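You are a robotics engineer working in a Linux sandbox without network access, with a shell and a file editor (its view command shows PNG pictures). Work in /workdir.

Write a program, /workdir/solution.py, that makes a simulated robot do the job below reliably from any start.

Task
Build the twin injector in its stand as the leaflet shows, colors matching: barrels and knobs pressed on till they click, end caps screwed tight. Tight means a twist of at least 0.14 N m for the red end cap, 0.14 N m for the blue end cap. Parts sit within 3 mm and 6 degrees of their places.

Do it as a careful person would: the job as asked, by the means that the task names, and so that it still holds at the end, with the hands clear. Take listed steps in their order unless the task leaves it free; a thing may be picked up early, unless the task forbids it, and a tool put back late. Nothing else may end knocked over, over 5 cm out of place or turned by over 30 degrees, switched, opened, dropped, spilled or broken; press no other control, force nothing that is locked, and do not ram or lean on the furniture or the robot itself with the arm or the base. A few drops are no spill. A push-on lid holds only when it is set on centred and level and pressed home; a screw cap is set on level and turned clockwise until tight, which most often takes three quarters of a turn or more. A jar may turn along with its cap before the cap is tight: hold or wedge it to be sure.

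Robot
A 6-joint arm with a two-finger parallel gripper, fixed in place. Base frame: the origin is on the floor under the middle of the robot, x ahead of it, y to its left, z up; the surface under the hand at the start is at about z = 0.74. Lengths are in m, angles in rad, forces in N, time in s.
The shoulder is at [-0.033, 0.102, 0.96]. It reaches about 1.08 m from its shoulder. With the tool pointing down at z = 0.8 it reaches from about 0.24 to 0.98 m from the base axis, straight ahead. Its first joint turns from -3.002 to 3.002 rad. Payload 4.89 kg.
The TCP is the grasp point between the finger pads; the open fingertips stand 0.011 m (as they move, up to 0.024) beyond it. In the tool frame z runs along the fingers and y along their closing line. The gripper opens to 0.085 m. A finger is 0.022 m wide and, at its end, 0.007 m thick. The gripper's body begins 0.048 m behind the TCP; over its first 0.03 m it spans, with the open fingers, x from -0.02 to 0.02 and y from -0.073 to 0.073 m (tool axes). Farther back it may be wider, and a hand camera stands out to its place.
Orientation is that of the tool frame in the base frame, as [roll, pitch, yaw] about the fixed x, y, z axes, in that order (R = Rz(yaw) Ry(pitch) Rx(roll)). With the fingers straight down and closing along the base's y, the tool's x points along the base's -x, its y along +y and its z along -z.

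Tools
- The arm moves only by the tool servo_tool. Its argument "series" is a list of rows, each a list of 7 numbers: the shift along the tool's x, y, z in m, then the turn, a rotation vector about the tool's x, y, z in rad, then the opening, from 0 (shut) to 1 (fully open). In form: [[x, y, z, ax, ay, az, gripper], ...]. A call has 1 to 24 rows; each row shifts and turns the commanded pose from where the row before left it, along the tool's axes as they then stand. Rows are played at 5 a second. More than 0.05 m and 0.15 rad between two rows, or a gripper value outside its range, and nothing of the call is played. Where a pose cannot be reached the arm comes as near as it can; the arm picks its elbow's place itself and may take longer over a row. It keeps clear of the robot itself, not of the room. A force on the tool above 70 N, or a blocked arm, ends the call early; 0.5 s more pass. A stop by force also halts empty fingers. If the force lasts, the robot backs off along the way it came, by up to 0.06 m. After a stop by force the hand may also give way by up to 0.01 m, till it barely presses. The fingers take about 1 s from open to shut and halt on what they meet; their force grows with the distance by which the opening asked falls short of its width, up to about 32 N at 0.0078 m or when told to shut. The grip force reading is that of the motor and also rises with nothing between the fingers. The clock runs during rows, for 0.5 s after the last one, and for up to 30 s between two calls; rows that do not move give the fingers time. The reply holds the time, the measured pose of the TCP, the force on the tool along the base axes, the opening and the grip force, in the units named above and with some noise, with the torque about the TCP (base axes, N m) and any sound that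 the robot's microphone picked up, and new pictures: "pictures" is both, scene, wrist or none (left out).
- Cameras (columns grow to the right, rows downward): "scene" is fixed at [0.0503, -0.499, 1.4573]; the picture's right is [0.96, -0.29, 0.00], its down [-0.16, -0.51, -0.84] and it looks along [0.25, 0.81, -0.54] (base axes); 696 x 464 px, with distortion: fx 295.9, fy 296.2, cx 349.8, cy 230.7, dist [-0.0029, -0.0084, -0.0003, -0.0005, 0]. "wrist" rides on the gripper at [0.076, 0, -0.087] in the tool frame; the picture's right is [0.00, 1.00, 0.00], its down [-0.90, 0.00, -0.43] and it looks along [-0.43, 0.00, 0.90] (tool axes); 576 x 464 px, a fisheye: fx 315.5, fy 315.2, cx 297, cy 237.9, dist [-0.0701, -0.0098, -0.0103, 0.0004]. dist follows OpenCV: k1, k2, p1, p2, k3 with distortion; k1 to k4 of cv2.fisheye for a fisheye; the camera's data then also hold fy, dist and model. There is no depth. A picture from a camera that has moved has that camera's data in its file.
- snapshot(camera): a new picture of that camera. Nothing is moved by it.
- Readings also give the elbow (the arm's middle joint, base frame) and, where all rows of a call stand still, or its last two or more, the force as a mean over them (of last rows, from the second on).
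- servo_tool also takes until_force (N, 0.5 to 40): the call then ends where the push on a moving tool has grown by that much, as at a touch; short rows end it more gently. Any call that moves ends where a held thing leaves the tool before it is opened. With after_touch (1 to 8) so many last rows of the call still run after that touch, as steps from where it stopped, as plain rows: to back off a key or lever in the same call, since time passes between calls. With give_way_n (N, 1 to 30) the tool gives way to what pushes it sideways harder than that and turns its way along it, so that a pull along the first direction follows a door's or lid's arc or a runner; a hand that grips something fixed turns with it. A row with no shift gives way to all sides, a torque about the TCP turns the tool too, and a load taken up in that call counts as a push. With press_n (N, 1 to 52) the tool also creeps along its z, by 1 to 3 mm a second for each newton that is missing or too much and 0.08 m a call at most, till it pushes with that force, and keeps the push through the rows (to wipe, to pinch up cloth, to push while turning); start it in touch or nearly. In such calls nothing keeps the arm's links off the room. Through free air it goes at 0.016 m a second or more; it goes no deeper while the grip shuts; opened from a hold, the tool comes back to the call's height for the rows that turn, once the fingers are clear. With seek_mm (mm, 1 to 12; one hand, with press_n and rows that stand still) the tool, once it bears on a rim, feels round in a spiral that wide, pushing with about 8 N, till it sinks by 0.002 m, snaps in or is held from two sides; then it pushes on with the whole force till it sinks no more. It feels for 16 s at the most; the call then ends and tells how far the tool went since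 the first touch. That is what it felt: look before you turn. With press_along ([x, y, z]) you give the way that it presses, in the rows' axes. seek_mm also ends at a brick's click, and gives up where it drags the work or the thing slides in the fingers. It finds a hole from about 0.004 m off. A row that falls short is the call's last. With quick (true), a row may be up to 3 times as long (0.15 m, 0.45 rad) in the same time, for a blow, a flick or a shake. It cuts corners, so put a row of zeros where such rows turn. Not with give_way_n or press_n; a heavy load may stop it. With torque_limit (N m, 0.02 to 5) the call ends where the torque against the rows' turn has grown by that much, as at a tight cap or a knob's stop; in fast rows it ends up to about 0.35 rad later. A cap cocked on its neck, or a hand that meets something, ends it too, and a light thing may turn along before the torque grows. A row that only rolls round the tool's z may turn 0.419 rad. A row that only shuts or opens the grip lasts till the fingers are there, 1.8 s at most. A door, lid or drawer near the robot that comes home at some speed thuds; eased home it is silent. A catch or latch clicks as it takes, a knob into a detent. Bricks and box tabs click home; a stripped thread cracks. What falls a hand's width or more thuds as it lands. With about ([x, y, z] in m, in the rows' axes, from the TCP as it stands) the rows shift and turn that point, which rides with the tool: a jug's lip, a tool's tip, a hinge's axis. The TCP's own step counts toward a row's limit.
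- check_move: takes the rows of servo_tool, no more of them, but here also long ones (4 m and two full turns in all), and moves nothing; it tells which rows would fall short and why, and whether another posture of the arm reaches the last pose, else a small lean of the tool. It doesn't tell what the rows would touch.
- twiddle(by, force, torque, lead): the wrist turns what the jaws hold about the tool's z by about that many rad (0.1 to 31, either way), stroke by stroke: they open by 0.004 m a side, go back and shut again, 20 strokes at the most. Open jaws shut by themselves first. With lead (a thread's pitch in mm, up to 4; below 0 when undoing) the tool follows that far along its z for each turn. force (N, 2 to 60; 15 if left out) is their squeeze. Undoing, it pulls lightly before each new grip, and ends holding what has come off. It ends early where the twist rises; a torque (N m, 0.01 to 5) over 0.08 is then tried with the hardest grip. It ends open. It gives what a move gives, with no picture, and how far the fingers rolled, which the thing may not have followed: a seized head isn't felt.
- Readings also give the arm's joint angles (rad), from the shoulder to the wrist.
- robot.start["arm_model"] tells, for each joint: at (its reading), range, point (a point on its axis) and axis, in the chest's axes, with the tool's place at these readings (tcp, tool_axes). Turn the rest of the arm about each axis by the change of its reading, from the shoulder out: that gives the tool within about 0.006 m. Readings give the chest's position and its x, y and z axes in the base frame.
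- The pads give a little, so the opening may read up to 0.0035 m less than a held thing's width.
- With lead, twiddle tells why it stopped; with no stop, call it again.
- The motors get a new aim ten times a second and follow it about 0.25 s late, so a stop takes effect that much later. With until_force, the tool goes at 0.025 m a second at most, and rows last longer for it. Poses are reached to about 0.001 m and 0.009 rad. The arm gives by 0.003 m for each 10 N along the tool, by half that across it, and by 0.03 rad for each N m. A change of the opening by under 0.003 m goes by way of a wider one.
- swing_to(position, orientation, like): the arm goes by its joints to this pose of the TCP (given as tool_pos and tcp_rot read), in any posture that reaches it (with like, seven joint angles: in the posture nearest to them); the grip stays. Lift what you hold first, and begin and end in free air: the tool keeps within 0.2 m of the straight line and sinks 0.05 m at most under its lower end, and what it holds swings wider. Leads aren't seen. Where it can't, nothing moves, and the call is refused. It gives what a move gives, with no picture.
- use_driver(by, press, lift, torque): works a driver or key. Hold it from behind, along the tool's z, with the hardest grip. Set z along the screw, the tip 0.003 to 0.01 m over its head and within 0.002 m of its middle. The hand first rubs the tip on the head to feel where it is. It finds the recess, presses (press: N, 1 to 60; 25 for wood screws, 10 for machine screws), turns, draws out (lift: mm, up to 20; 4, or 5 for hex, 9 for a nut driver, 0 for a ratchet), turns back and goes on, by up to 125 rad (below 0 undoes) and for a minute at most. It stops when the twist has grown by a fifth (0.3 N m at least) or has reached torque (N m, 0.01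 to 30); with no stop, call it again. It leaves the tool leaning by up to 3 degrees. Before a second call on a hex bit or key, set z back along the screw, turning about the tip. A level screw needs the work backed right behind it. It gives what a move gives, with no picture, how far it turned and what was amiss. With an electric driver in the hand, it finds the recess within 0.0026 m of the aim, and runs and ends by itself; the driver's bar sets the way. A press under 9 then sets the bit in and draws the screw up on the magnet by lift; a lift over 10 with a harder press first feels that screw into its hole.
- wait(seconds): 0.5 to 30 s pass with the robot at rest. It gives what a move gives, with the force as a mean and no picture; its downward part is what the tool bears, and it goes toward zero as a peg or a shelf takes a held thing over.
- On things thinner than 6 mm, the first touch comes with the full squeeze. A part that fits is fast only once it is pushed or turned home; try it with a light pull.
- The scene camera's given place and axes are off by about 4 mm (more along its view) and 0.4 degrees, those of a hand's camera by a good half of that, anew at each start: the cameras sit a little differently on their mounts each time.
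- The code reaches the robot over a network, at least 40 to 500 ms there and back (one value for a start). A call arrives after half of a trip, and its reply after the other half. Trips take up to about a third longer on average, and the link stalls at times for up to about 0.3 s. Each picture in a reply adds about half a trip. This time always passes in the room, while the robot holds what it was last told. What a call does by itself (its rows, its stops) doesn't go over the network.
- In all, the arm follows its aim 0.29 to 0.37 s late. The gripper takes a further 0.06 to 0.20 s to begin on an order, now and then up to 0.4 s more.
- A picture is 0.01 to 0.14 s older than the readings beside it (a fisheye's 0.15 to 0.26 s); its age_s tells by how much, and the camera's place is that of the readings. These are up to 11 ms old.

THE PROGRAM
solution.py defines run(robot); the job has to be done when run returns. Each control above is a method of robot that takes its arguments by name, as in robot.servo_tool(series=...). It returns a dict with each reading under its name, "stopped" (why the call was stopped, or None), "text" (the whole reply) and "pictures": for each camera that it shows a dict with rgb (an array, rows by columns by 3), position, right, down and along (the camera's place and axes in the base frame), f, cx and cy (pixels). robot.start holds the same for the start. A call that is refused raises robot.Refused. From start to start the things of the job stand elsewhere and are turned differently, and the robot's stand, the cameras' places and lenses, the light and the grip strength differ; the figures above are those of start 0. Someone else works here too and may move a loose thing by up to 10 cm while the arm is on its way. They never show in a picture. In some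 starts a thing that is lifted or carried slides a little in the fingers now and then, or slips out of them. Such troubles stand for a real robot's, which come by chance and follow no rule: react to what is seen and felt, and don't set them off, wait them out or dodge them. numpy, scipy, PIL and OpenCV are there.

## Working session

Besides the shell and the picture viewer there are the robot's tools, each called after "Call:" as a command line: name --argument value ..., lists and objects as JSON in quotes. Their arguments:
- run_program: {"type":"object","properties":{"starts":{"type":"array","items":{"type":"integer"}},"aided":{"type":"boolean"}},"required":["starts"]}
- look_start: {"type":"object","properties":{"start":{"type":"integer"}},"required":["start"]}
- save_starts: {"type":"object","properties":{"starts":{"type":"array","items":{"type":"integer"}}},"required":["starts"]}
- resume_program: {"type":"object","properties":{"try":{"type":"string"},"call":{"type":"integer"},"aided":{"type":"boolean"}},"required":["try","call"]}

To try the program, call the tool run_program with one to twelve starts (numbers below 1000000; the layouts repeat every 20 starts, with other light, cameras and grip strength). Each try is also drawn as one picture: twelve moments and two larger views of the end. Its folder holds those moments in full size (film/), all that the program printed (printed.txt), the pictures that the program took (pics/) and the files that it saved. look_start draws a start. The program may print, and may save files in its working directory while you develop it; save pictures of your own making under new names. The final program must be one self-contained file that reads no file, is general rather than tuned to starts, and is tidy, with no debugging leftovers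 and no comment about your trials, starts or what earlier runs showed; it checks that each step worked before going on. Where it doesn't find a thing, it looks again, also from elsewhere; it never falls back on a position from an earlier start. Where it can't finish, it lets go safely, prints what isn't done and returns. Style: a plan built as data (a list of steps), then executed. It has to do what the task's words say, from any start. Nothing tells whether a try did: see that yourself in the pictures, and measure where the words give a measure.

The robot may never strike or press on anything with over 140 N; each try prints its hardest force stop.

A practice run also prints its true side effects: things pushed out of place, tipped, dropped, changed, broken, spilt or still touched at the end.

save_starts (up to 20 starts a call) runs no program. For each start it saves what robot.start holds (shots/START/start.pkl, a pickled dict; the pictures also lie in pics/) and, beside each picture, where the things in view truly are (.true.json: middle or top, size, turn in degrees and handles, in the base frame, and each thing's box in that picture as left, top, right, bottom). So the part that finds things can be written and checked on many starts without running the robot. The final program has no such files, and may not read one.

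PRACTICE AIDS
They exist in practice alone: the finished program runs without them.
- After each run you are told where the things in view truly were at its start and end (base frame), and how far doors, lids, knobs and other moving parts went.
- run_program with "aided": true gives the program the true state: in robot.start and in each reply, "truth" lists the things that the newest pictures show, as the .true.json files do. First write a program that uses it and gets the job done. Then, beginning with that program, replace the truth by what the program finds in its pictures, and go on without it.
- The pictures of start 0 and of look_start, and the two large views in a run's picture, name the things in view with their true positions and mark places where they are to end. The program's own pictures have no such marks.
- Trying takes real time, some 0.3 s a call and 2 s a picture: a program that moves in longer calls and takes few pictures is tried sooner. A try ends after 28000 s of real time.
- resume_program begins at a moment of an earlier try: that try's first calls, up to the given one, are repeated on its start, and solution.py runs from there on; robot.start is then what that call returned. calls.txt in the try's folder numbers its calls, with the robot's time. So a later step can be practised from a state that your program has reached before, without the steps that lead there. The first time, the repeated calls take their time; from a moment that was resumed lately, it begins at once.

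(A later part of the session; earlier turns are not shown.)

View /workdir/v/a.png

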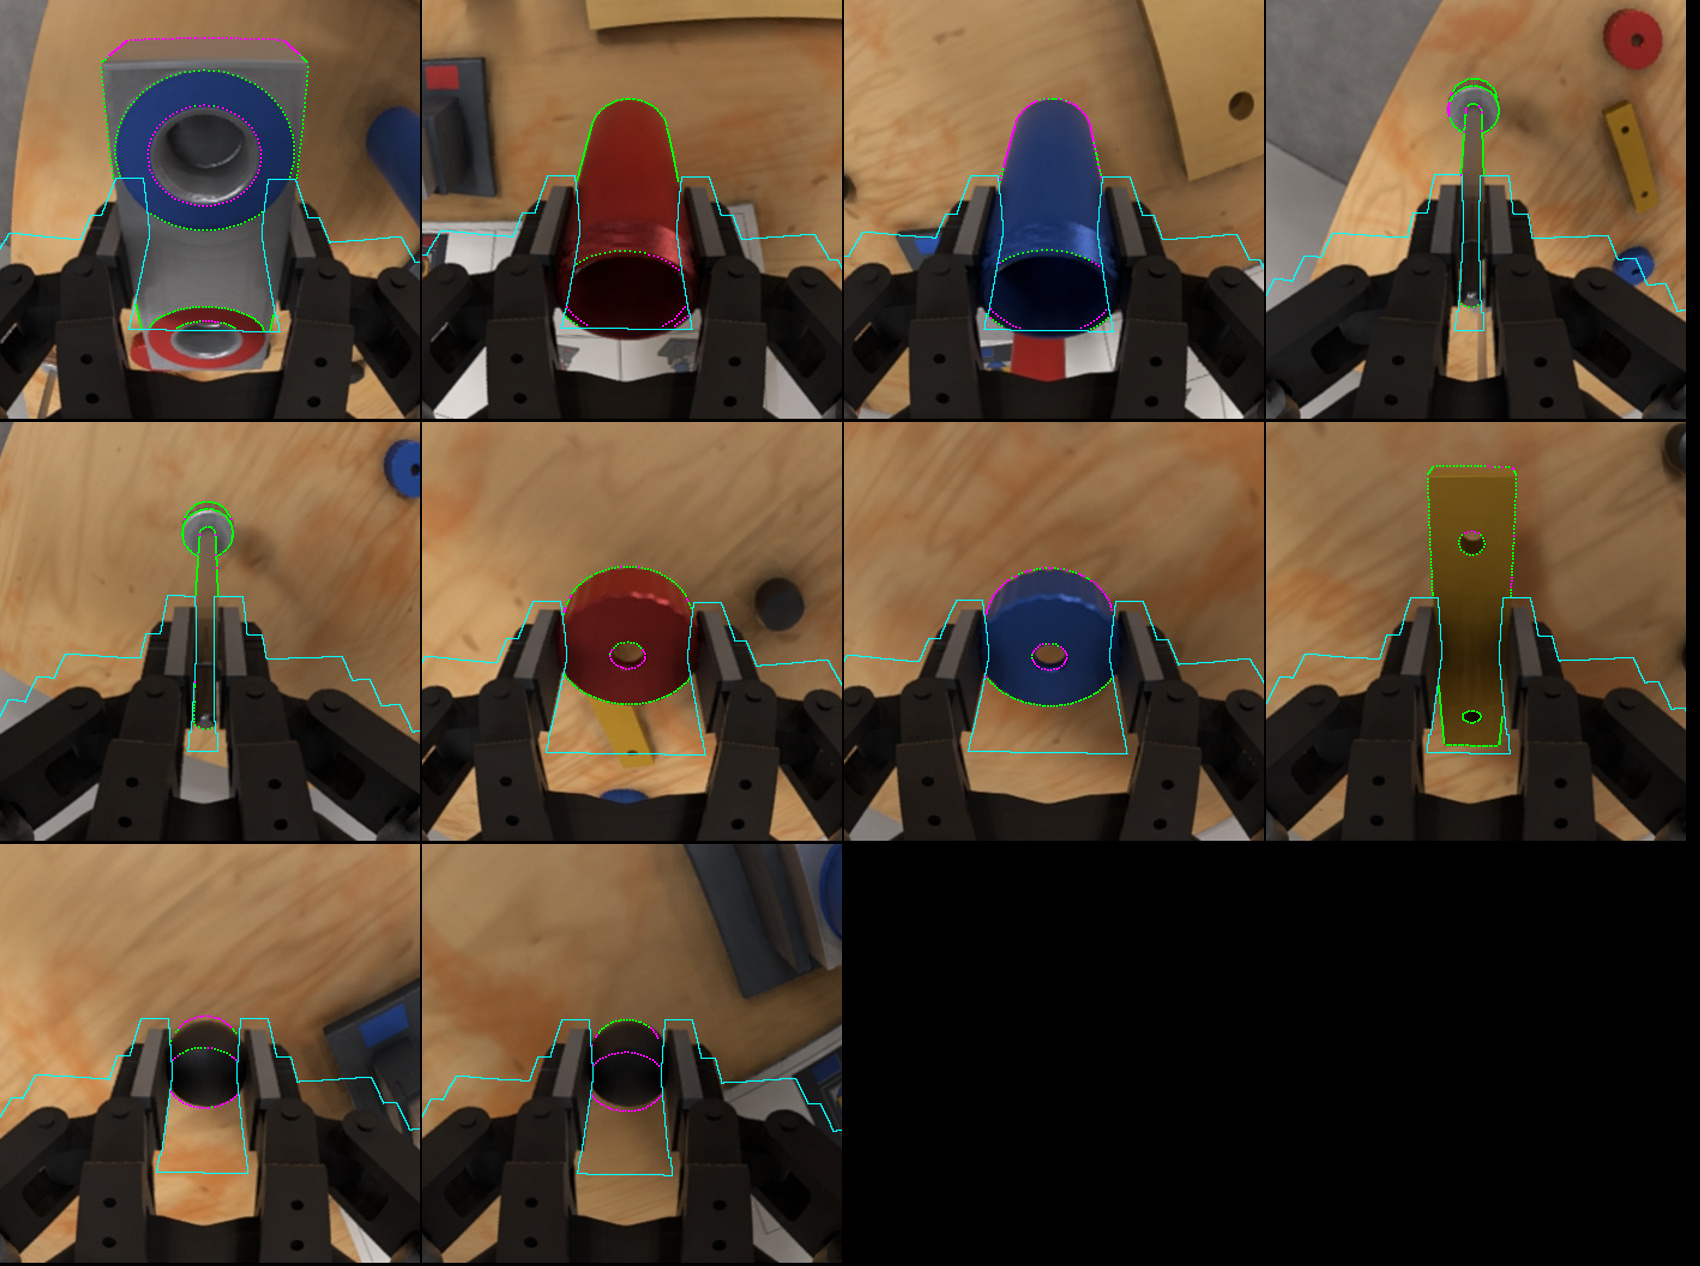

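```bash
cd /workdir && ls && cat src/10_geometry.py src/20_shapes.py
```

```text
cal.pkl
cal1.py
cam.py
col1.py
data.py
dev.py
dump.py
ex
ex1.py
lib0.py
lib1.py
meas.py
mkex.py
mont.py
pics
runs
shots
show.py
solution.py
src
start0
t1.py
t_cal.py
t_dim.py
t_fit.py
t_hand.py
v
import itertools
from dataclasses import dataclass, field

import cv2
import numpy as np
from scipy import ndimage
from scipy.optimize import least_squares
from scipy.spatial.transform import Rotation

MM = 1e-3
BENCH = 0.74
X, Y, Z = np.eye(3)


# ---------------------------------------------------------------- poses (4 x 4 matrices)

def pose(p=(0, 0, 0), R=np.eye(3)):
    T = np.eye(4)
    T[:3, :3], T[:3, 3] = R, p
    return T


def rot(vector):
    return Rotation.from_rotvec(vector).as_matrix()


def rotvec(R):
    return Rotation.from_matrix(R).as_rotvec()


def inv(T):
    return pose(-T[:3, :3].T @ T[:3, 3], T[:3, :3].T)


def apply(T, points):
    return np.asarray(points, float) @ T[:3, :3].T + T[:3, 3]


def shifted(T, by):
    return pose(T[:3, 3] + by, T[:3, :3])


def turned(T, vector, about):
    """T after a turn by a rotation vector about a point."""
    R = rot(vector)
    return pose(about + R @ (T[:3, 3] - about), R @ T[:3, :3])


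def unit(v):
    return v / (np.linalg.norm(v, axis=-1, keepdims=True) + 1e-12)


def wrap(angle):
    return (angle + np.pi) % (2 * np.pi) - np.pi


def heading(v):
    return np.arctan2(v[1], v[0])


def slant(T):
    """The angle between a pose's z and the vertical."""
    return np.arccos(np.clip(T[2, 2], -1, 1))


def hand_axes(yaw, lean=0.0):
    """Fingers down, the camera looking toward yaw, the fingers leaning that way by lean."""
    return rot(yaw * Z) @ rot(-lean * Y) @ np.diag([-1.0, 1.0, -1.0])


# ---------------------------------------------------------------- solids

RED, BLUE, GOLD, DARK, STEEL, WOOD, HOLE, CHROME, ELSE, HIDDEN = range(10)


def span(a, b, n):
    return np.linspace(a, b, max(2, int(np.ceil(n)) + 1))


class Box:
    """A box from corner lo to corner hi, in mm."""

    def __init__(self, color, lo, hi):
        self.color = color
        self.lo, self.hi = np.minimum(lo, hi) * MM, np.maximum(lo, hi) * MM

    def cast(self, eye, rays):
        """How far along each ray it is hit (inf: not at all)."""
        step = 1 / np.where(np.abs(rays) < 1e-9, 1e-9, rays)
        a, b = (self.lo - eye) * step, (self.hi - eye) * step
        near, far = np.minimum(a, b).max(-1), np.maximum(a, b).min(-1)
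        return np.where((near <= far) & (near > 0), near, np.inf)

    def edges(self, eye, step):
        """Points and tangents along what may show as its outline."""
        for axis in range(3):
            if self.hi[axis] - self.lo[axis] > 3 * step:
                along = span(self.lo[axis] + step, self.hi[axis] - step, (self.hi - self.lo)[axis] / step - 2)
                others = [i for i in range(3) if i != axis]
                for corner in itertools.product(*zip(self.lo[others], self.hi[others])):
                    points = np.zeros((len(along), 3))
                    points[:, axis], points[:, others] = along, corner
                    yield points, np.tile(np.eye(3)[axis], (len(along), 1))

    def skin(self, step):
        """Points that fill it."""
        axes = [span(a, b, (b - a) / step) for a, b in zip(self.lo, self.hi)]
        return np.stack(np.meshgrid(*axes), -1).reshape(-1, 3)


class Drum:
    """A cylinder or cone along z at x, from height z0 and radius r0 to z1 and r1, in mm."""

    def __init__(self, color, z0, z1, r0, r1=None, x=0.0):
        self.color = color
        self.z, self.r = np.array([z0, z1]) * MM, np.array([r0, r0 if r1 is None else r1]) * MM
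        self.centre = x * MM * X

    def cast(self, eye, rays):
        o = np.broadcast_to(eye - self.centre, rays.shape)
        slope = (self.r[1] - self.r[0]) / (self.z[1] - self.z[0])
        r, dr = self.r[0] + slope * (o[:, 2] - self.z[0]), slope * rays[:, 2]
        a = (rays[:, :2] ** 2).sum(1) - dr ** 2
        b = (o[:, :2] * rays[:, :2]).sum(1) - r * dr
        c = (o[:, :2] ** 2).sum(1) - r ** 2
        best = np.full(len(rays), np.inf)
        with np.errstate(invalid="ignore", divide="ignore"):
            t = (-b - np.sqrt(b * b - a * c)) / a
            z = o[:, 2] + t * rays[:, 2]
            best = np.where((t > 0) & (z >= self.z[0]) & (z <= self.z[1]), t, best)
            for z, radius in zip(self.z, self.r):
                t = (z - o[:, 2]) / rays[:, 2]
                inside = ((o[:, :2] + t[:, None] * rays[:, :2]) ** 2).sum(1) <= radius ** 2
                best = np.where(inside & (t > 0) & (t < best), t, best)
        return best

    def ring(self, z, radius, step):
        a = span(0, 2 * np.pi, max(8, 2 * np.pi * radius / step))[:-1]
        out = np.stack([np.cos(a), np.sin(a), 0 * a], 1)
        return self.centre + z * Z + radius * out, np.cross(Z, out)

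    def edges(self, eye, step):
        length = self.z[1] - self.z[0]
        yield self.ring(self.z[1], self.r[1], step)
        if length > MM:
            yield self.ring(self.z[0], self.r[0], step)
        o = eye - self.centre
        distance = np.hypot(o[0], o[1])
        if length > 3 * step and distance > 1.05 * self.r.max():
            share = span(0, 1, length / step)[1:-1, None]
            for side in (-1, 1):
                out = rot((heading(o) + side * np.arccos(self.r.mean() / distance)) * Z)[:, 0]
                a, b = (self.centre + z * Z + r * out for z, r in zip(self.z, self.r))
                yield a + share * (b - a), np.tile(unit(b - a), (len(share), 1))

    def skin(self, step):
        shares = span(0, 1, (self.z[1] - self.z[0]) / step)
        rings = [self.ring(z, r, step)[0] for z, r in zip(np.interp(shares, [0, 1], self.z),
                                                          np.interp(shares, [0, 1], self.r))]
        return np.concatenate(rings + [self.ring(self.z[1], self.r[1] / 2, step)[0]])


class Shape:
    """A part's solids, with its origin in the middle of its underside."""

    def __init__(self, *solids):
        self.solids = solids
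        self.skin = np.concatenate([s.skin(6 * MM) for s in solids])
        self.middle = (self.skin.min(0) + self.skin.max(0)) / 2

    def cast(self, eye, rays):
        """The distance and the color that each ray meets (ELSE where it misses)."""
        distances = np.stack([s.cast(eye, rays) for s in self.solids])
        colors = np.array([s.color for s in self.solids])[distances.argmin(0)]
        nearest = distances.min(0)
        return nearest, np.where(np.isfinite(nearest), colors, ELSE)

    def edges(self, eye, step):
        points, tangents = zip(*(e for s in self.solids for e in s.edges(eye, step)))
        return np.concatenate(points), np.concatenate(tangents)


# ---------------------------------------------------------------- the parts and the hand

PITCH = 36
SIDES = {"red": (RED, -1), "blue": (BLUE, 1)}

STAND = Shape(
    Box(DARK, (-84.8, -54.8, 0), (84.8, 54.8, 11.7)),
    *(Box(color, (38.2 * s, -50.8, 11.7), (65.8 * s, -34.5, 11.8)) for color, s in SIDES.values()),
    *(Box(DARK, (40 * s, -28, 11.7), (65 * s, 28, 52)) for _, s in SIDES.values()))

BLOCK = Shape(
    Drum(CHROME, 0, 20, 7),
    Box(STEEL, (-58.6, -21.7, 20), (58.6, 21.7, 48)),
    *(Drum(color, 48, 48.05, 20.45, x=PITCH * s) for color, s in SIDES.values()),
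    *(Drum(STEEL, 48.05, 48.1, 12.8, x=PITCH * s) for _, s in SIDES.values()),
    *(Box(color, (27.7 * s, -21.75, 35), (44.3 * s, 21.75, 44)) for color, s in SIDES.values()))

BARRELS = {side: Shape(Drum(color, 0, 15, 10), Drum(color, 15, 119, 18.93), Drum(HOLE, 119, 119.05, 16.4))
           for side, (color, _) in SIDES.items()}

CAPS = {side: Shape(Drum(color, 0, 17.7, 22.75, 23.15), Drum(HOLE, 17.7, 17.75, 5.5))
        for side, (color, _) in SIDES.items()}

PLUNGER = Shape(Drum(CHROME, 0, 15.3, 14.35), Drum(STEEL, 15.3, 17.3, 14.35),
                Drum(CHROME, 17.3, 135.3, 4.45), Drum(CHROME, 135.3, 154.4, 3))

YOKE = Shape(Box(GOLD, (-55.7, -11.75, 0), (55.7, 11.75, 12.3)),
             *(Drum(HOLE, 12.3, 12.35, 3.6, x=PITCH * s) for s in (-1, 1)))

KNOB = Shape(Drum(HOLE, 0, 10.5, 11.5, 13.7), Drum(HOLE, 10.5, 20.3, 13.7, 12.1), Drum(DARK, 20.3, 23.5, 12.1, 1))


def fingertip(width):
    """How far beyond the TCP the fingers end at an opening."""
    return np.sqrt(0.0571 ** 2 - (width / 2 - 0.0049) ** 2) - 0.032


def finger_boxes(width):
    """The fingers, their links and the palm at an opening, in the tool frame."""
    w, tip = width / 2 / MM, fingertip(width) / MM
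    boxes = [Box(DARK, (-20, -28, -95), (20, 28, -48))]
    for s in (-1, 1):
        boxes += [Box(DARK, (-11, s * w, tip - 38), (11, s * (w + 7), tip)),
                  Box(DARK, (-8, s * w, tip - 38), (8, s * (w + 12), tip - 18)),
                  Box(DARK, (-14, s * (w + 1), tip - 56), (14, s * (w + 24), tip - 37))]
        for share in np.linspace(0, 1, 6):
            y, z = (w + 8) * (1 - share) + 13 * share, (tip - 50) * (1 - share) - 82 * share
            boxes.append(Box(DARK, (-20, s * (y - 6), z - 6), (20, s * (y + 6), z + 6)))
            y, z = (w + 24) * (1 - share) + (52 + w / 4) * share, (tip - 44) * (1 - share) + (-66 - w / 2) * share
            boxes.append(Box(DARK, (-14, s * (y - 8), z - 7), (14, s * (y + 7), z + 7)))
    return boxes


HAND_BODY = [Drum(DARK, -300, -92, 40), Box(DARK, (-58, -22, -120), (-35, 22, -76)),
             Box(DARK, (35, -8, -122), (70, 8, -95)), Box(DARK, (62, -15, -114), (100, 15, -78))]
```

```bash
cd /workdir && cat src/30_vision.py dev.py data.py
```

```text
# ---------------------------------------------------------------- pictures

GAMMA = 2.2


def soft(x, lo, hi):
    """0 at lo, rising evenly to 1 at hi."""
    return np.clip((x - lo) / (hi - lo), 0, 1)


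def chroma(rgb):
    logs = np.log(rgb.astype(np.float32) + 8)
    return logs[..., 0] - logs[..., 1], logs[..., 2] - logs[..., 1], logs[..., 1]


def sample(image, uv, mode=cv2.INTER_LINEAR):
    """The image's values at pixel places (zero outside it)."""
    flat = np.asarray(uv, np.float32).reshape(-1, 2)
    padded = np.pad(flat, ((0, -len(flat) % 1024), (0, 0))).reshape(-1, 1024, 2)
    values = cv2.remap(image, padded, None, mode)
    return values.reshape(-1, *image.shape[2:])[:len(flat)].reshape(*uv.shape[:-1], *image.shape[2:])


@dataclass
class Optics:
    """What is learnt about the hand camera: its mount's error and the bench's color in it."""
    mount: np.ndarray = field(default_factory=lambda: np.zeros(6))
    wood: np.ndarray = field(default_factory=lambda: np.array([0.27, -0.43]))

    def learn_color(self, replies):
        a, b, light = chroma(np.stack([r["pictures"]["wrist"]["rgb"][:280:4, ::4] for r in replies]))
        woody = (a > 0.08) & (a < 0.6) & (b < -0.2) & (b > -0.9) & (light > 4.0)
        if woody.sum() > 500:
            self.wood = np.array([np.median(a[woody]), np.median(b[woody])])


def tool_pose(reply):
    return pose(reply["tool_pos"], Rotation.from_euler("xyz", reply["tcp_rot"]).as_matrix())


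class View:
    """One picture of the hand camera."""

    def __init__(self, reply, optics):
        picture = reply["pictures"]["wrist"]
        self.tool, self.width, self.rgb = tool_pose(reply), reply["width"], picture["rgb"]
        axes = np.stack([picture["right"], picture["down"], picture["along"]], 1)
        self.given = pose(picture["position"], Rotation.from_matrix(axes).as_matrix())
        self.focal, self.centre = np.array([picture["f"], picture["fy"]]), np.array([picture["cx"], picture["cy"]])
        self.lens = np.r_[picture["dist"][:4][::-1], 1.0]
        self.light = (self.rgb.astype(np.float32) / 255) ** GAMMA
        self.mount(optics.mount)
        self.classify(optics.wood)
        self.clear = self.unhidden()

    def mount(self, error):
        T = self.given @ pose(error[:3], rot(error[3:6]))
        self.eye, self.axes = T[:3, 3], T[:3, :3]

    def classify(self, wood):
        """self.odds[row, column, color]: how well a pixel fits each color."""
        a, b, light = chroma(cv2.GaussianBlur(self.rgb.astype(np.float32), (0, 0), 0.6))
        a, b = a - wood[0], b - wood[1]
        woody = soft(np.abs(a - 0.03), 0.26, 0.16) * soft(b, 0.25, 0.15) * soft(b, -0.4, -0.25)
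        lit = (woody > 0.9) & (light > 3.9)
        light = light - (np.median(light[lit]) if lit.sum() > 3000 else 4.95)
        blue = soft(b - a, 0.9, 1.25)
        red = soft(a + 0.6 * b, 0.25, 0.5) * soft(a, 0.05, 0.25)
        neutral = soft(b - a, 0.25, 0.5) * (1 - blue) * soft(a, 0.05, -0.08)
        odds = np.ones(a.shape + (HIDDEN,), np.float32)
        odds[..., RED], odds[..., BLUE], odds[..., WOOD] = red, blue, woody * soft(light, -1.3, -0.8)
        odds[..., GOLD] = soft(b + 0.8 * a, -0.17, -0.33)
        odds[..., DARK] = neutral * soft(light, -0.1, -0.5)
        odds[..., STEEL] = neutral * soft(light, -0.85, -0.45)
        odds[..., HOLE] = soft(light, -0.2, -0.8)
        self.odds = odds.astype(np.float16)

    def unhidden(self):
        """The pixels inside the lens's circle that the fingers leave free."""
        mask = np.zeros(self.rgb.shape[:2], np.uint8)
        cv2.circle(mask, tuple(int(c) for c in self.centre), int(self.focal[0] * 0.93), 1, -1)
        for box in finger_boxes(self.width):
            uv = self.project(apply(self.tool, box.skin(10 * MM)))
            uv = uv[np.abs(uv - self.centre).max(1) < 600]
            if len(uv) > 2:
                cv2.fillConvexPoly(mask, cv2.convexHull(np.round(uv).astype(np.int32)), 0)
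        return cv2.erode(mask, np.ones((5, 5), np.uint8), borderValue=0)

    def project(self, points):
        q = (points - self.eye) @ self.axes
        radius = np.hypot(q[..., 0], q[..., 1]) + 1e-12
        angle = np.arctan2(radius, q[..., 2])
        bent = np.where(angle < 1.3, angle * np.polyval(self.lens, angle * angle), 9.0)
        return q[..., :2] * (bent / radius)[..., None] * self.focal + self.centre

    def rays(self, uv):
        m = (uv - self.centre) / self.focal
        bent = np.linalg.norm(m, axis=-1) + 1e-12
        angle = bent
        for _ in range(8):
            angle = bent / np.polyval(self.lens, np.minimum(angle * angle, 1.7))
        return np.concatenate([m * (np.sin(angle) / bent)[..., None], np.cos(angle)[..., None]], -1) @ self.axes.T

    def on_level(self, uv, z):
        rays = self.rays(uv)
        return self.eye + rays * ((z - self.eye[2]) / rays[..., 2])[..., None]

    def sees(self, points):
        return sample(self.clear, self.project(points), cv2.INTER_NEAREST) > 0

    def odds_at(self, uv):
        column = np.clip(np.round(uv[..., 0]).astype(int), 0, self.odds.shape[1] - 1)
        row = np.clip(np.round(uv[..., 1]).astype(int), 0, self.odds.shape[0] - 1)
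        return self.odds[row, column].astype(np.float32)


# ---------------------------------------------------------------- the camera's mount, from the bench's grain

def grain_matches(views, centre):
    """Rows (view, view, pixel, pixel) for spots of the bench's grain that two views show."""
    ticks = np.arange(-0.36, 0.36, MM)
    plane = np.stack(np.meshgrid(centre[0] + ticks, centre[1] + ticks, [BENCH]), -1)[:, :, 0]
    flats = []
    for view in views:
        uv = view.project(plane).astype(np.float32)
        bare = (view.odds[..., WOOD] > 0.8).astype(np.uint8) * view.clear
        bare = cv2.remap(bare, uv, None, cv2.INTER_NEAREST) * (unit(view.eye - plane)[..., 2] > 0.62)
        tone = np.log(cv2.remap(view.rgb[..., 1].astype(np.float32), uv, None, cv2.INTER_CUBIC).clip(0) + 8)
        tone = cv2.GaussianBlur(tone, (0, 0), 1.0) - cv2.GaussianBlur(tone, (0, 0), 4.0)
        flats.append((np.clip(128 + 1500 * tone, 0, 255).astype(np.uint8),
                      cv2.erode(bare.astype(np.uint8), np.ones((29, 29), np.uint8), borderValue=0)))
    rows = []
    for i, j in itertools.combinations(range(len(views)), 2):
        (first, bare_first), (second, bare_second) = flats[i], flats[j]
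        both = bare_first & bare_second
        spots = cv2.goodFeaturesToTrack(first, 80, 0.03, 16, mask=both, blockSize=13) if both.sum() > 2000 else None
        if spots is None:
            continue
        found, ok, _ = cv2.calcOpticalFlowPyrLK(first, second, spots, None, winSize=(23, 23), maxLevel=2)
        for a, b in zip(spots[ok > 0], found[ok > 0]):
            if np.linalg.norm(a - b) < 12:
                patches = [cv2.getRectSubPix(image, (23, 23), tuple(map(float, p))).ravel()
                           for image, p in ((first, a), (second, b))]
                if np.corrcoef(*patches)[0, 1] > 0.75:
                    rows.append([i, j, *views[i].project(plane[0, 0] + np.r_[a, 0] * MM),
                                 *views[j].project(plane[0, 0] + np.r_[b, 0] * MM)])
    return np.array(rows).reshape(-1, 6)


def calibrate(views, centre):
    """The mount's error that makes the views agree on the bench's grain, and the number of spots that fit."""
    rows = grain_matches(views, centre)

    def misses(x):
        points, pixels = np.zeros((len(rows), 3)), np.zeros((len(rows), 2))
        for k, view in enumerate(views):
            view.mount(x[:6] * MM)
            points[rows[:, 0] == k] = view.on_level(rows[rows[:, 0] == k, 2:4], BENCH + x[6] * MM)
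        for k, view in enumerate(views):
            pixels[rows[:, 1] == k] = view.project(points[rows[:, 1] == k])
        return np.r_[(pixels - rows[:, 4:]).ravel(), x * 0.05]

    result = least_squares(misses, np.zeros(7), loss="soft_l1", f_scale=0.3)
    result = least_squares(misses, result.x, loss="cauchy", f_scale=0.4)
    good = (np.abs(misses(result.x)[:-7]).reshape(-1, 2).max(1) < 0.8).sum()
    return result.x * MM, good


# ---------------------------------------------------------------- fitting a shape to edges

@dataclass
class Fit:
    pose: np.ndarray
    support: float
    count: int


class Trace:
    """A shape's outline in one view, with the picture's edges across each of its points."""

    def __init__(self, shape, T, view, reach, others):
        local = inv(T)
        eye = apply(local, view.eye)
        pixel = np.linalg.norm(eye - shape.middle) / view.focal[0]
        points, tangents = shape.edges(eye, max(2.5 * pixel, 1.0 * MM))
        world = apply(T, points)
        uv = view.project(world)
        along = view.project(apply(T, points + 1e-4 * tangents)) - uv
        normal = unit(along)[:, ::-1] * [1, -1]
        distance = np.linalg.norm(points - eye, axis=1)
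        sides = [shape.cast(eye, view.rays(uv + s * 0.4 * normal) @ T[:3, :3]) for s in (-1, 1)]
        colors = np.stack([color for _, color in sides], 1)
        keep = (colors[:, 0] != colors[:, 1]) & (np.minimum(sides[0][0], sides[1][0]) > distance - 8 * MM)
        keep &= np.linalg.norm(along, axis=1) > 0.2e-4 / pixel
        for s in (-2, 2):
            keep &= sample(view.clear, uv + s * normal, cv2.INTER_NEAREST) > 0
        for other, where in others:
            rays = unit(world - view.eye) @ where[:3, :3]
            keep &= other.cast(apply(inv(where), view.eye), rays)[0] > distance - 2 * MM
        self.view, self.points, self.normal, self.colors = view, points[keep], normal[keep], colors[keep]
        self.uv = uv[keep]
        self.offsets = np.arange(-reach, reach + 0.1, 0.5)
        if len(self.points):
            self.search(reach)

    def search(self, reach):
        """self.merit: how much each offset looks like the edge; self.exact: that edge's exact offset."""
        wide = np.arange(-reach - 2.5, reach + 2.6, 0.5)
        line = self.uv[:, None] + wide[:, None] * self.normal[:, None]
        sideways = self.normal[:, None, ::-1] * [1, -1]
        profile = sum(sample(self.view.light, line + s * sideways, cv2.INTER_CUBIC) for s in (-0.8, 0, 0.8)) / 3
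        profile *= 255 / GAMMA * (profile.mean(1, keepdims=True).clip(0) + 0.005) ** (1 / GAMMA - 1)
        slope = np.linalg.norm(ndimage.gaussian_filter1d(profile, 1.3, axis=1, order=1), axis=2) * 2
        before, here, after = slope[:, 4:-6], slope[:, 5:-5], slope[:, 6:-4]
        peak = (here >= before) & (here > after)
        self.exact = self.offsets + peak * 0.25 * (after - before) / np.maximum(2 * here - before - after, 1e-6)
        odds = self.view.odds_at(line)
        rows = np.arange(len(line))
        first, second = odds[rows, :, self.colors[:, 0]], odds[rows, :, self.colors[:, 1]]
        match = first[:, 1:-9] * second[:, 9:-1]
        for own, other, beyond in ((0, 1, first[:, 9:-1]), (1, 0, second[:, 1:-9])):
            plain = (self.colors[:, other] == ELSE) & (self.colors[:, own] != CHROME)
            match[plain] *= 1 - 0.7 * beyond[plain]
        free = sample(self.view.clear, line[:, 5:-5], cv2.INTER_NEAREST)
        self.merit = peak * free * match * here / (here + 12) * soft(here, 2, 5)

    def jacobian(self, T, pivot):
        """Pixels across the outline for each shift and each turn about the pivot."""
        world = apply(T, self.points)
        pull = np.stack([((self.view.project(world + 1e-5 * e) - self.uv) * self.normal).sum(1) / 1e-5
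                         for e in np.eye(3)], 1)
        return np.hstack([pull, np.cross(world - pivot, pull)])


def fit(shape, T, views, sigma, others=(), reaches=(10, 5, 3), pivot=None, axes=np.eye(3)):
    """The pose near T at which the shape's outline lies on the views' edges.

    sigma: how far T may be off, in shifts along the axes and turns about them at the pivot (a point of the shape).
    """
    pivot = shape.middle if pivot is None else pivot
    frame = np.kron(np.eye(2), axes) * sigma
    total = np.zeros(6)
    for reach in reaches:
        traces = [t for t in (Trace(shape, T, view, reach, others) for view in views) if len(t.points)]
        if not traces:
            return Fit(T, 0.0, 0)
        about = apply(T, pivot)
        J = np.concatenate([t.jacobian(T, about) for t in traces]) @ frame
        merit, exact = np.concatenate([t.merit for t in traces]), np.concatenate([t.exact for t in traces])
        rows, step = np.arange(len(J)), np.zeros(6)
        for spread in np.geomspace(reach, max(0.5, reach / 5), 8):
            liking = merit / (1 + ((exact - (J @ step)[:, None]) / spread) ** 2) ** 2
            best = liking.argmax(1)
            weight = liking[rows, best]
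            step = np.linalg.solve(J.T @ (J * weight[:, None]) + np.eye(6), J.T @ (weight * exact[rows, best]) - total)
        total += step
        move = frame @ step
        T = shifted(turned(T, move[3:], about), move[:3])
    met = (np.abs(exact[rows, best] - J @ step) < 1.0) * soft(merit[rows, best], 0.05, 0.3)
    return Fit(T, float(met.mean()), len(met))
import glob,pickle,numpy as np,time,sys
from PIL import Image,ImageDraw
from data import survey
np.set_printoptions(precision=2,suppress=True,linewidth=200)
for _f in sorted(glob.glob('/workdir/src/[0-9]*.py')): exec(compile(open(_f).read(),_f,'exec'),globals())
def overlay(view,items,centre=None,half=70,scale=3,label='',mask=False):
    if centre is None: centre=view.project(apply(items[0][1],items[0][0].middle))
    x0,y0=int(centre[0]-half),int(centre[1]-half)
    rgb=view.rgb.copy()
    if mask: rgb[(view.clear-cv2.erode(view.clear,np.ones((3,3),np.uint8)))>0]=(0,255,255)
    im=Image.fromarray(rgb).crop((x0,y0,x0+2*half,y0+2*half)).resize((int(2*half*scale),)*2,Image.BICUBIC);d=ImageDraw.Draw(im)
    for sh,T in items:
        t=Trace(sh,T,view,2,())
        for k,u in enumerate(t.uv):
            ok=(t.merit[k]*(np.abs(t.exact[k])<1)).max()>0.15
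            x,y=(u[0]-x0+.5)*scale-.5,(u[1]-y0+.5)*scale-.5
            d.rectangle([x-.5,y-.5,x+.5,y+.5],fill=(0,255,0) if ok else (255,0,255))
    d.text((2,2),label,fill=(255,255,255))
    return im
def stack(ims,out='v/a.png',W=1700):
    x=y=h=0;pos=[]
    for im in ims:
        if x+im.width>W: x=0;y+=h;h=0
        pos.append((x,y));x+=im.width+2;h=max(h,im.height+2)
    O=Image.new('RGB',(W,y+h))
    for im,p in zip(ims,pos): O.paste(im,p)
    O.save(out)
NAMES={'injector stand':STAND,'blending block':BLOCK,'plunger':PLUNGER,'gold yoke':YOKE,'red barrel':BARRELS['red'],'blue barrel':BARRELS['blue'],'red end cap':CAPS['red'],'blue end cap':CAPS['blue'],'push-on knob':KNOB}
def tpose(x):
    return pose([x['centre'][0],x['centre'][1],x['foot_top_z'][0]],rot(np.radians(x['yaw'])*Z))
def load(s):
    A,B,T,S=survey(s); o=Optics(); o.learn_color(A); c=pickle.load(open('cal.pkl','rb'))[s]; o.mount=c[:6]
    return [View(r,o) for r in A+B],T,c
import pickle,glob,numpy as np
def survey(s):
    log=pickle.load(open(glob.glob(f'runs/00[89]_start{s}/log.pkl')[0],'rb'))
    T=[]
    for t,r in log:
        for x in r.get('truth',[]):
            if not any(x['name']==y['name'] and np.linalg.norm(np.subtract(x['centre'],y['centre']))<0.01 for y in T): T.append(x)
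    return [r for t,r in log if t=='survey'],[r for t,r in log if t=='stand'],T,log[0][1]
```

```bash
cd /workdir && cat ex/base.py mkex.py; ls ex; ls runs | tr '\n' ' '
```

```text
import pickle
np.set_printoptions(precision=2,suppress=True,linewidth=200)
class Arm:
    def __init__(s,robot):
        s.robot,s.reply=robot,robot.start; s.aim=s.pose; s.opening=1.0 if robot.start['grip_force']<5 else 0.0
        if robot.start['grip_force']<5: s.opening=min(1.0,robot.start['width']/0.085)
        s.log=[]; s.n=0; s.optics=Optics(); s.truth={}
    @property
    def pose(s): return tool_pose(s.reply)
    def note(s,tag):
        r=s.reply; s.n+=1
        s.log.append((tag,r))
        known={'stopped','text','time_s','tool_pos','tcp_rot','force','mean force','moment','width','grip_force','joint angles','elbow',"joints allow a turn about the tool's z of",'chest position','chest axes','truth','pictures'}
        if tag: print(s.n,tag,np.array(r['tool_pos'])*1e3,(rotvec(s.pose[:3,:3]@hand_axes(heading(-s.pose[:3,0])).T)[:2]*1e3).round(),round(np.degrees(heading(-s.pose[:3,0])),1),'F',r.get('mean force',r['force']),'M',r['moment'],'w',r['width'],r['grip_force'],(r['stopped'] or '')[:70],{k:v for k,v in r.items() if k not in known} or '')
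    def call(s,rows,tag='',**kw):
        s.reply=s.robot.servo_tool(series=rows,**kw); s.note(tag); return s.reply
    def tool(s,name,tag,**kw):
        s.reply=getattr(s.robot,name)(**kw); s.note(tag); s.aim=s.pose; return s.reply
    def move(s,T,tag='',hold=0,step=0.045,astep=0.14,pictures='none',**kw):
        a=s.aim; rv=rotvec(a[:3,:3].T@T[:3,:3]); d=T[:3,3]-a[:3,3]
        n=max(1,int(np.ceil(max(np.linalg.norm(d)/step,np.linalg.norm(rv)/astep))))
        rows=[[*map(float,(a[:3,:3]@rot(rv*i/n)).T@d/n),*map(float,rv/n),float(s.opening)] for i in range(n)]+[[0]*6+[s.opening]]*hold
        while rows:
            ch,rows=rows[:24],rows[24:]
            s.call(ch,tag if not rows else '',pictures=pictures if not rows else 'none',**kw)
            if s.reply['stopped']: break
        m=s.pose
        if s.reply['stopped'] or 'press_n' in kw: s.aim=pose(m[:3,3],T[:3,:3] if 'seek_mm' not in kw else m[:3,:3])
        elif hold>=2 and np.linalg.norm(s.reply['force'])<5:
            dp=m[:3,3]-T[:3,3]; dr=rotvec(m[:3,:3]@T[:3,:3].T)
            s.aim=pose(T[:3,3]+dp-np.clip(dp,-.0007,.0007),rot(dr-np.clip(dr,-.006,.006))@T[:3,:3])
        else: s.aim=T
        return s.reply
    def settle(s,T,points=((0,0,0),),tol=0.0005,tag=''):
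        s.move(T,hold=2); errs=[]
        for i in range(5):
            m=s.pose; e=(apply(T,points)-apply(m,points)).mean(0); errs.append(np.hypot(*e[:2])*1e3)
            if errs[-1]<tol*1e3 or i==4: break
            s.move(pose(s.aim[:3,3]+0.7*e*[1,1,0],T[:3,:3]))
        print('  settle',tag,np.array(errs))
    def look(s,tag='look'):
        s.call([[0]*6+[s.opening]]*2,tag,pictures='wrist'); return s.view()
    def view(s):
        for x in s.reply.get('truth',[]): s.truth.setdefault(x['name'],[]).append(x)
        return View(s.reply,s.optics)
    def look_from(s,T,tag='look'):
        s.move(T,tag,hold=2,pictures='wrist'); return s.view()
    def grip(s,w,tag='',pictures='none'):
        s.opening=min(1.0,w/0.085); return s.call([[0]*6+[s.opening]]*2,tag,pictures=pictures)
    def dz(s,d,tag='',**kw): return s.move(shifted(s.aim,d*Z),tag=tag,**kw)
    def still(s,n,tag='',**kw):
        s.call([[0]*6+[s.opening]]*n,tag,**kw)
        if 'press_n' in kw: s.aim=pose(s.pose[:3,3]-0.0003*max(0,s.reply['force'][2])*Z,s.pose[:3,:3] if 'seek_mm' in kw else s.aim[:3,:3])
    def travel(s,T,z=1.03):
        s.dz(max(0,z-s.aim[2,3])); s.move(shifted(T,max(0,z-T[2,3])*Z))
    def show_truth(s):
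        for x in s.reply.get('truth',[]):
            if x['foot_top_z'][0]>0.741 and x['foot_top_z'][0]>0.93: print('    T',x['name'],x['centre'],x['yaw'],x['tilt'],x['foot_top_z'])
def yaw_of(T): return heading(T[:3,0])
def brief(T): return f"{T[:3,3]*1e3} tilt {T[:2,2]*1e3} yaw {np.degrees(yaw_of(T)):.2f}"
def gaze(c,yaw,lean,d):
    R=hand_axes(yaw,lean); al=R@np.array([-0.4293,0,0.9032])
    return pose(np.array(c)-al*d-R@np.array([0.076,0,-0.087]),R)
def az_of(p): return np.arctan2(p[1],p[0]-0.06)
def near_yaw(yaw,ref,period=np.pi): return ref+(yaw-ref+period/2)%period-period/2
def pick(a,shape,T,h,yaw,w,name,sigma=(.005,.005,.0005,.002,.002,.1)):
    G=pose(T[:3,3]+h*Z,hand_axes(yaw)); top=shape.skin[:,2].max()
    over=shifted(G,(max(top-h,0)+0.06)*Z)
    a.travel(over); a.opening=min(1,w/0.085); v=a.look_from(over,name+' over')
    f=fit(shape,T,[v],np.array(sigma)); print('  fit',name,brief(f.pose),round(f.support,2),f.count)
    if f.support<0.25:
        v=a.look_from(shifted(over,0.08*Z),'relook')
        x=min([x for x in a.reply['truth'] if name.split()[-1] in x['name'] and (len(name.split())==1 or name.split()[0] in x['name'])],key=lambda x:np.linalg.norm(x['centre']-T[:3,3])); print('MOVED',x)
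        assert x['tilt']<3
        return pick(a,shape,pose([*x['centre'][:2],0.7392],rot(np.radians(x['yaw'])*Z)),h,yaw,w,name,sigma)
    if shape in (BLOCK,YOKE): yaw=near_yaw(yaw_of(f.pose),yaw,np.pi)
    G=pose(f.pose[:3,3]+h*Z,hand_axes(yaw))
    a.move(shifted(G,0.01*Z)); a.settle(G); a.grip(0,name+' grip')
    H=inv(a.pose)@f.pose
    a.dz(0.06,name+' lift',hold=2,pictures='wrist'); v=a.view()
    g=fit(shape,a.pose@H,[v],np.array([.002,.0005,.001,.003,.02,.003]),axes=a.pose[:3,:3],pivot=inv(H)[:3,3],reaches=(8,4,3))
    H2=inv(a.pose)@g.pose; print('  hand',H[:3,3]*1e3,H[:3,2]*1e3,'->',H2[:3,3]*1e3,H2[:3,2]*1e3,round(g.support,2),g.count)
    return H,H2
def run(robot):
    a=Arm(robot); a.optics.mount=np.array(MOUNT); a.optics.wood=np.array(WOODC)
    try: go(a,robot)
    finally: pickle.dump(a.log,open('log.pkl','wb'))
def measure(a,shape,T,name,yaws,d=0.22,sigma=(.005,.005,.002,.005,.005,.1),others=()):
    c=apply(T,shape.middle); vs=[]
    for y in yaws:
        vs.append(a.look_from(gaze(c,y,0,d),name)); f=fit(shape,T,vs[-1:],np.array(sigma),others); print('   single',brief(f.pose),round(f.support,2))
    f=fit(shape,T,vs,np.array(sigma),others); print('  measured',name,brief(f.pose),round(f.support,2),f.count); a.show_truth()
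    return f.pose
import sys,glob
from dev import *
s=int(sys.argv[2]);A,B,T,_=survey(s);o=Optics();o.learn_color(A);c=pickle.load(open('cal.pkl','rb'))[s]
src=''.join(open(f).read() for f in sorted(glob.glob('src/[123]*.py')))
K={}
for x in T:
    if x['name'] in NAMES: K.setdefault(x['name'],[]).append([x['centre'][0],x['centre'][1],0.7392,x['yaw']])
src+=f"\nMOUNT={c[:6].tolist()}\nWOODC={o.wood.tolist()}\nKNOWN={K}\n"+"def known(n,i=0):\n    x=KNOWN[n][i]; return pose(x[:3],rot(np.radians(x[3])*Z))\n"+open('ex/base.py').read()+open(sys.argv[1]).read()
open('solution.py','w').write(src)
base.py
m1.py
m2.py
m3.py
m4.py
m5.py
m6.py
q1.py
002_start9 003_start14 004_start9 005_start15 005_start4 006_start9 007_start17 008_start0 008_start1 008_start2 008_start3 008_start4 008_start5 008_start6 008_start7 008_start8 008_start9 009_start10 009_start11 009_start12 009_start13 009_start14 009_start15 009_start16 009_start17 009_start18 009_start19 010_start17 011_start17 012_start11 013_start11 014_start11 015_start11 016_start11 017_start11 
```

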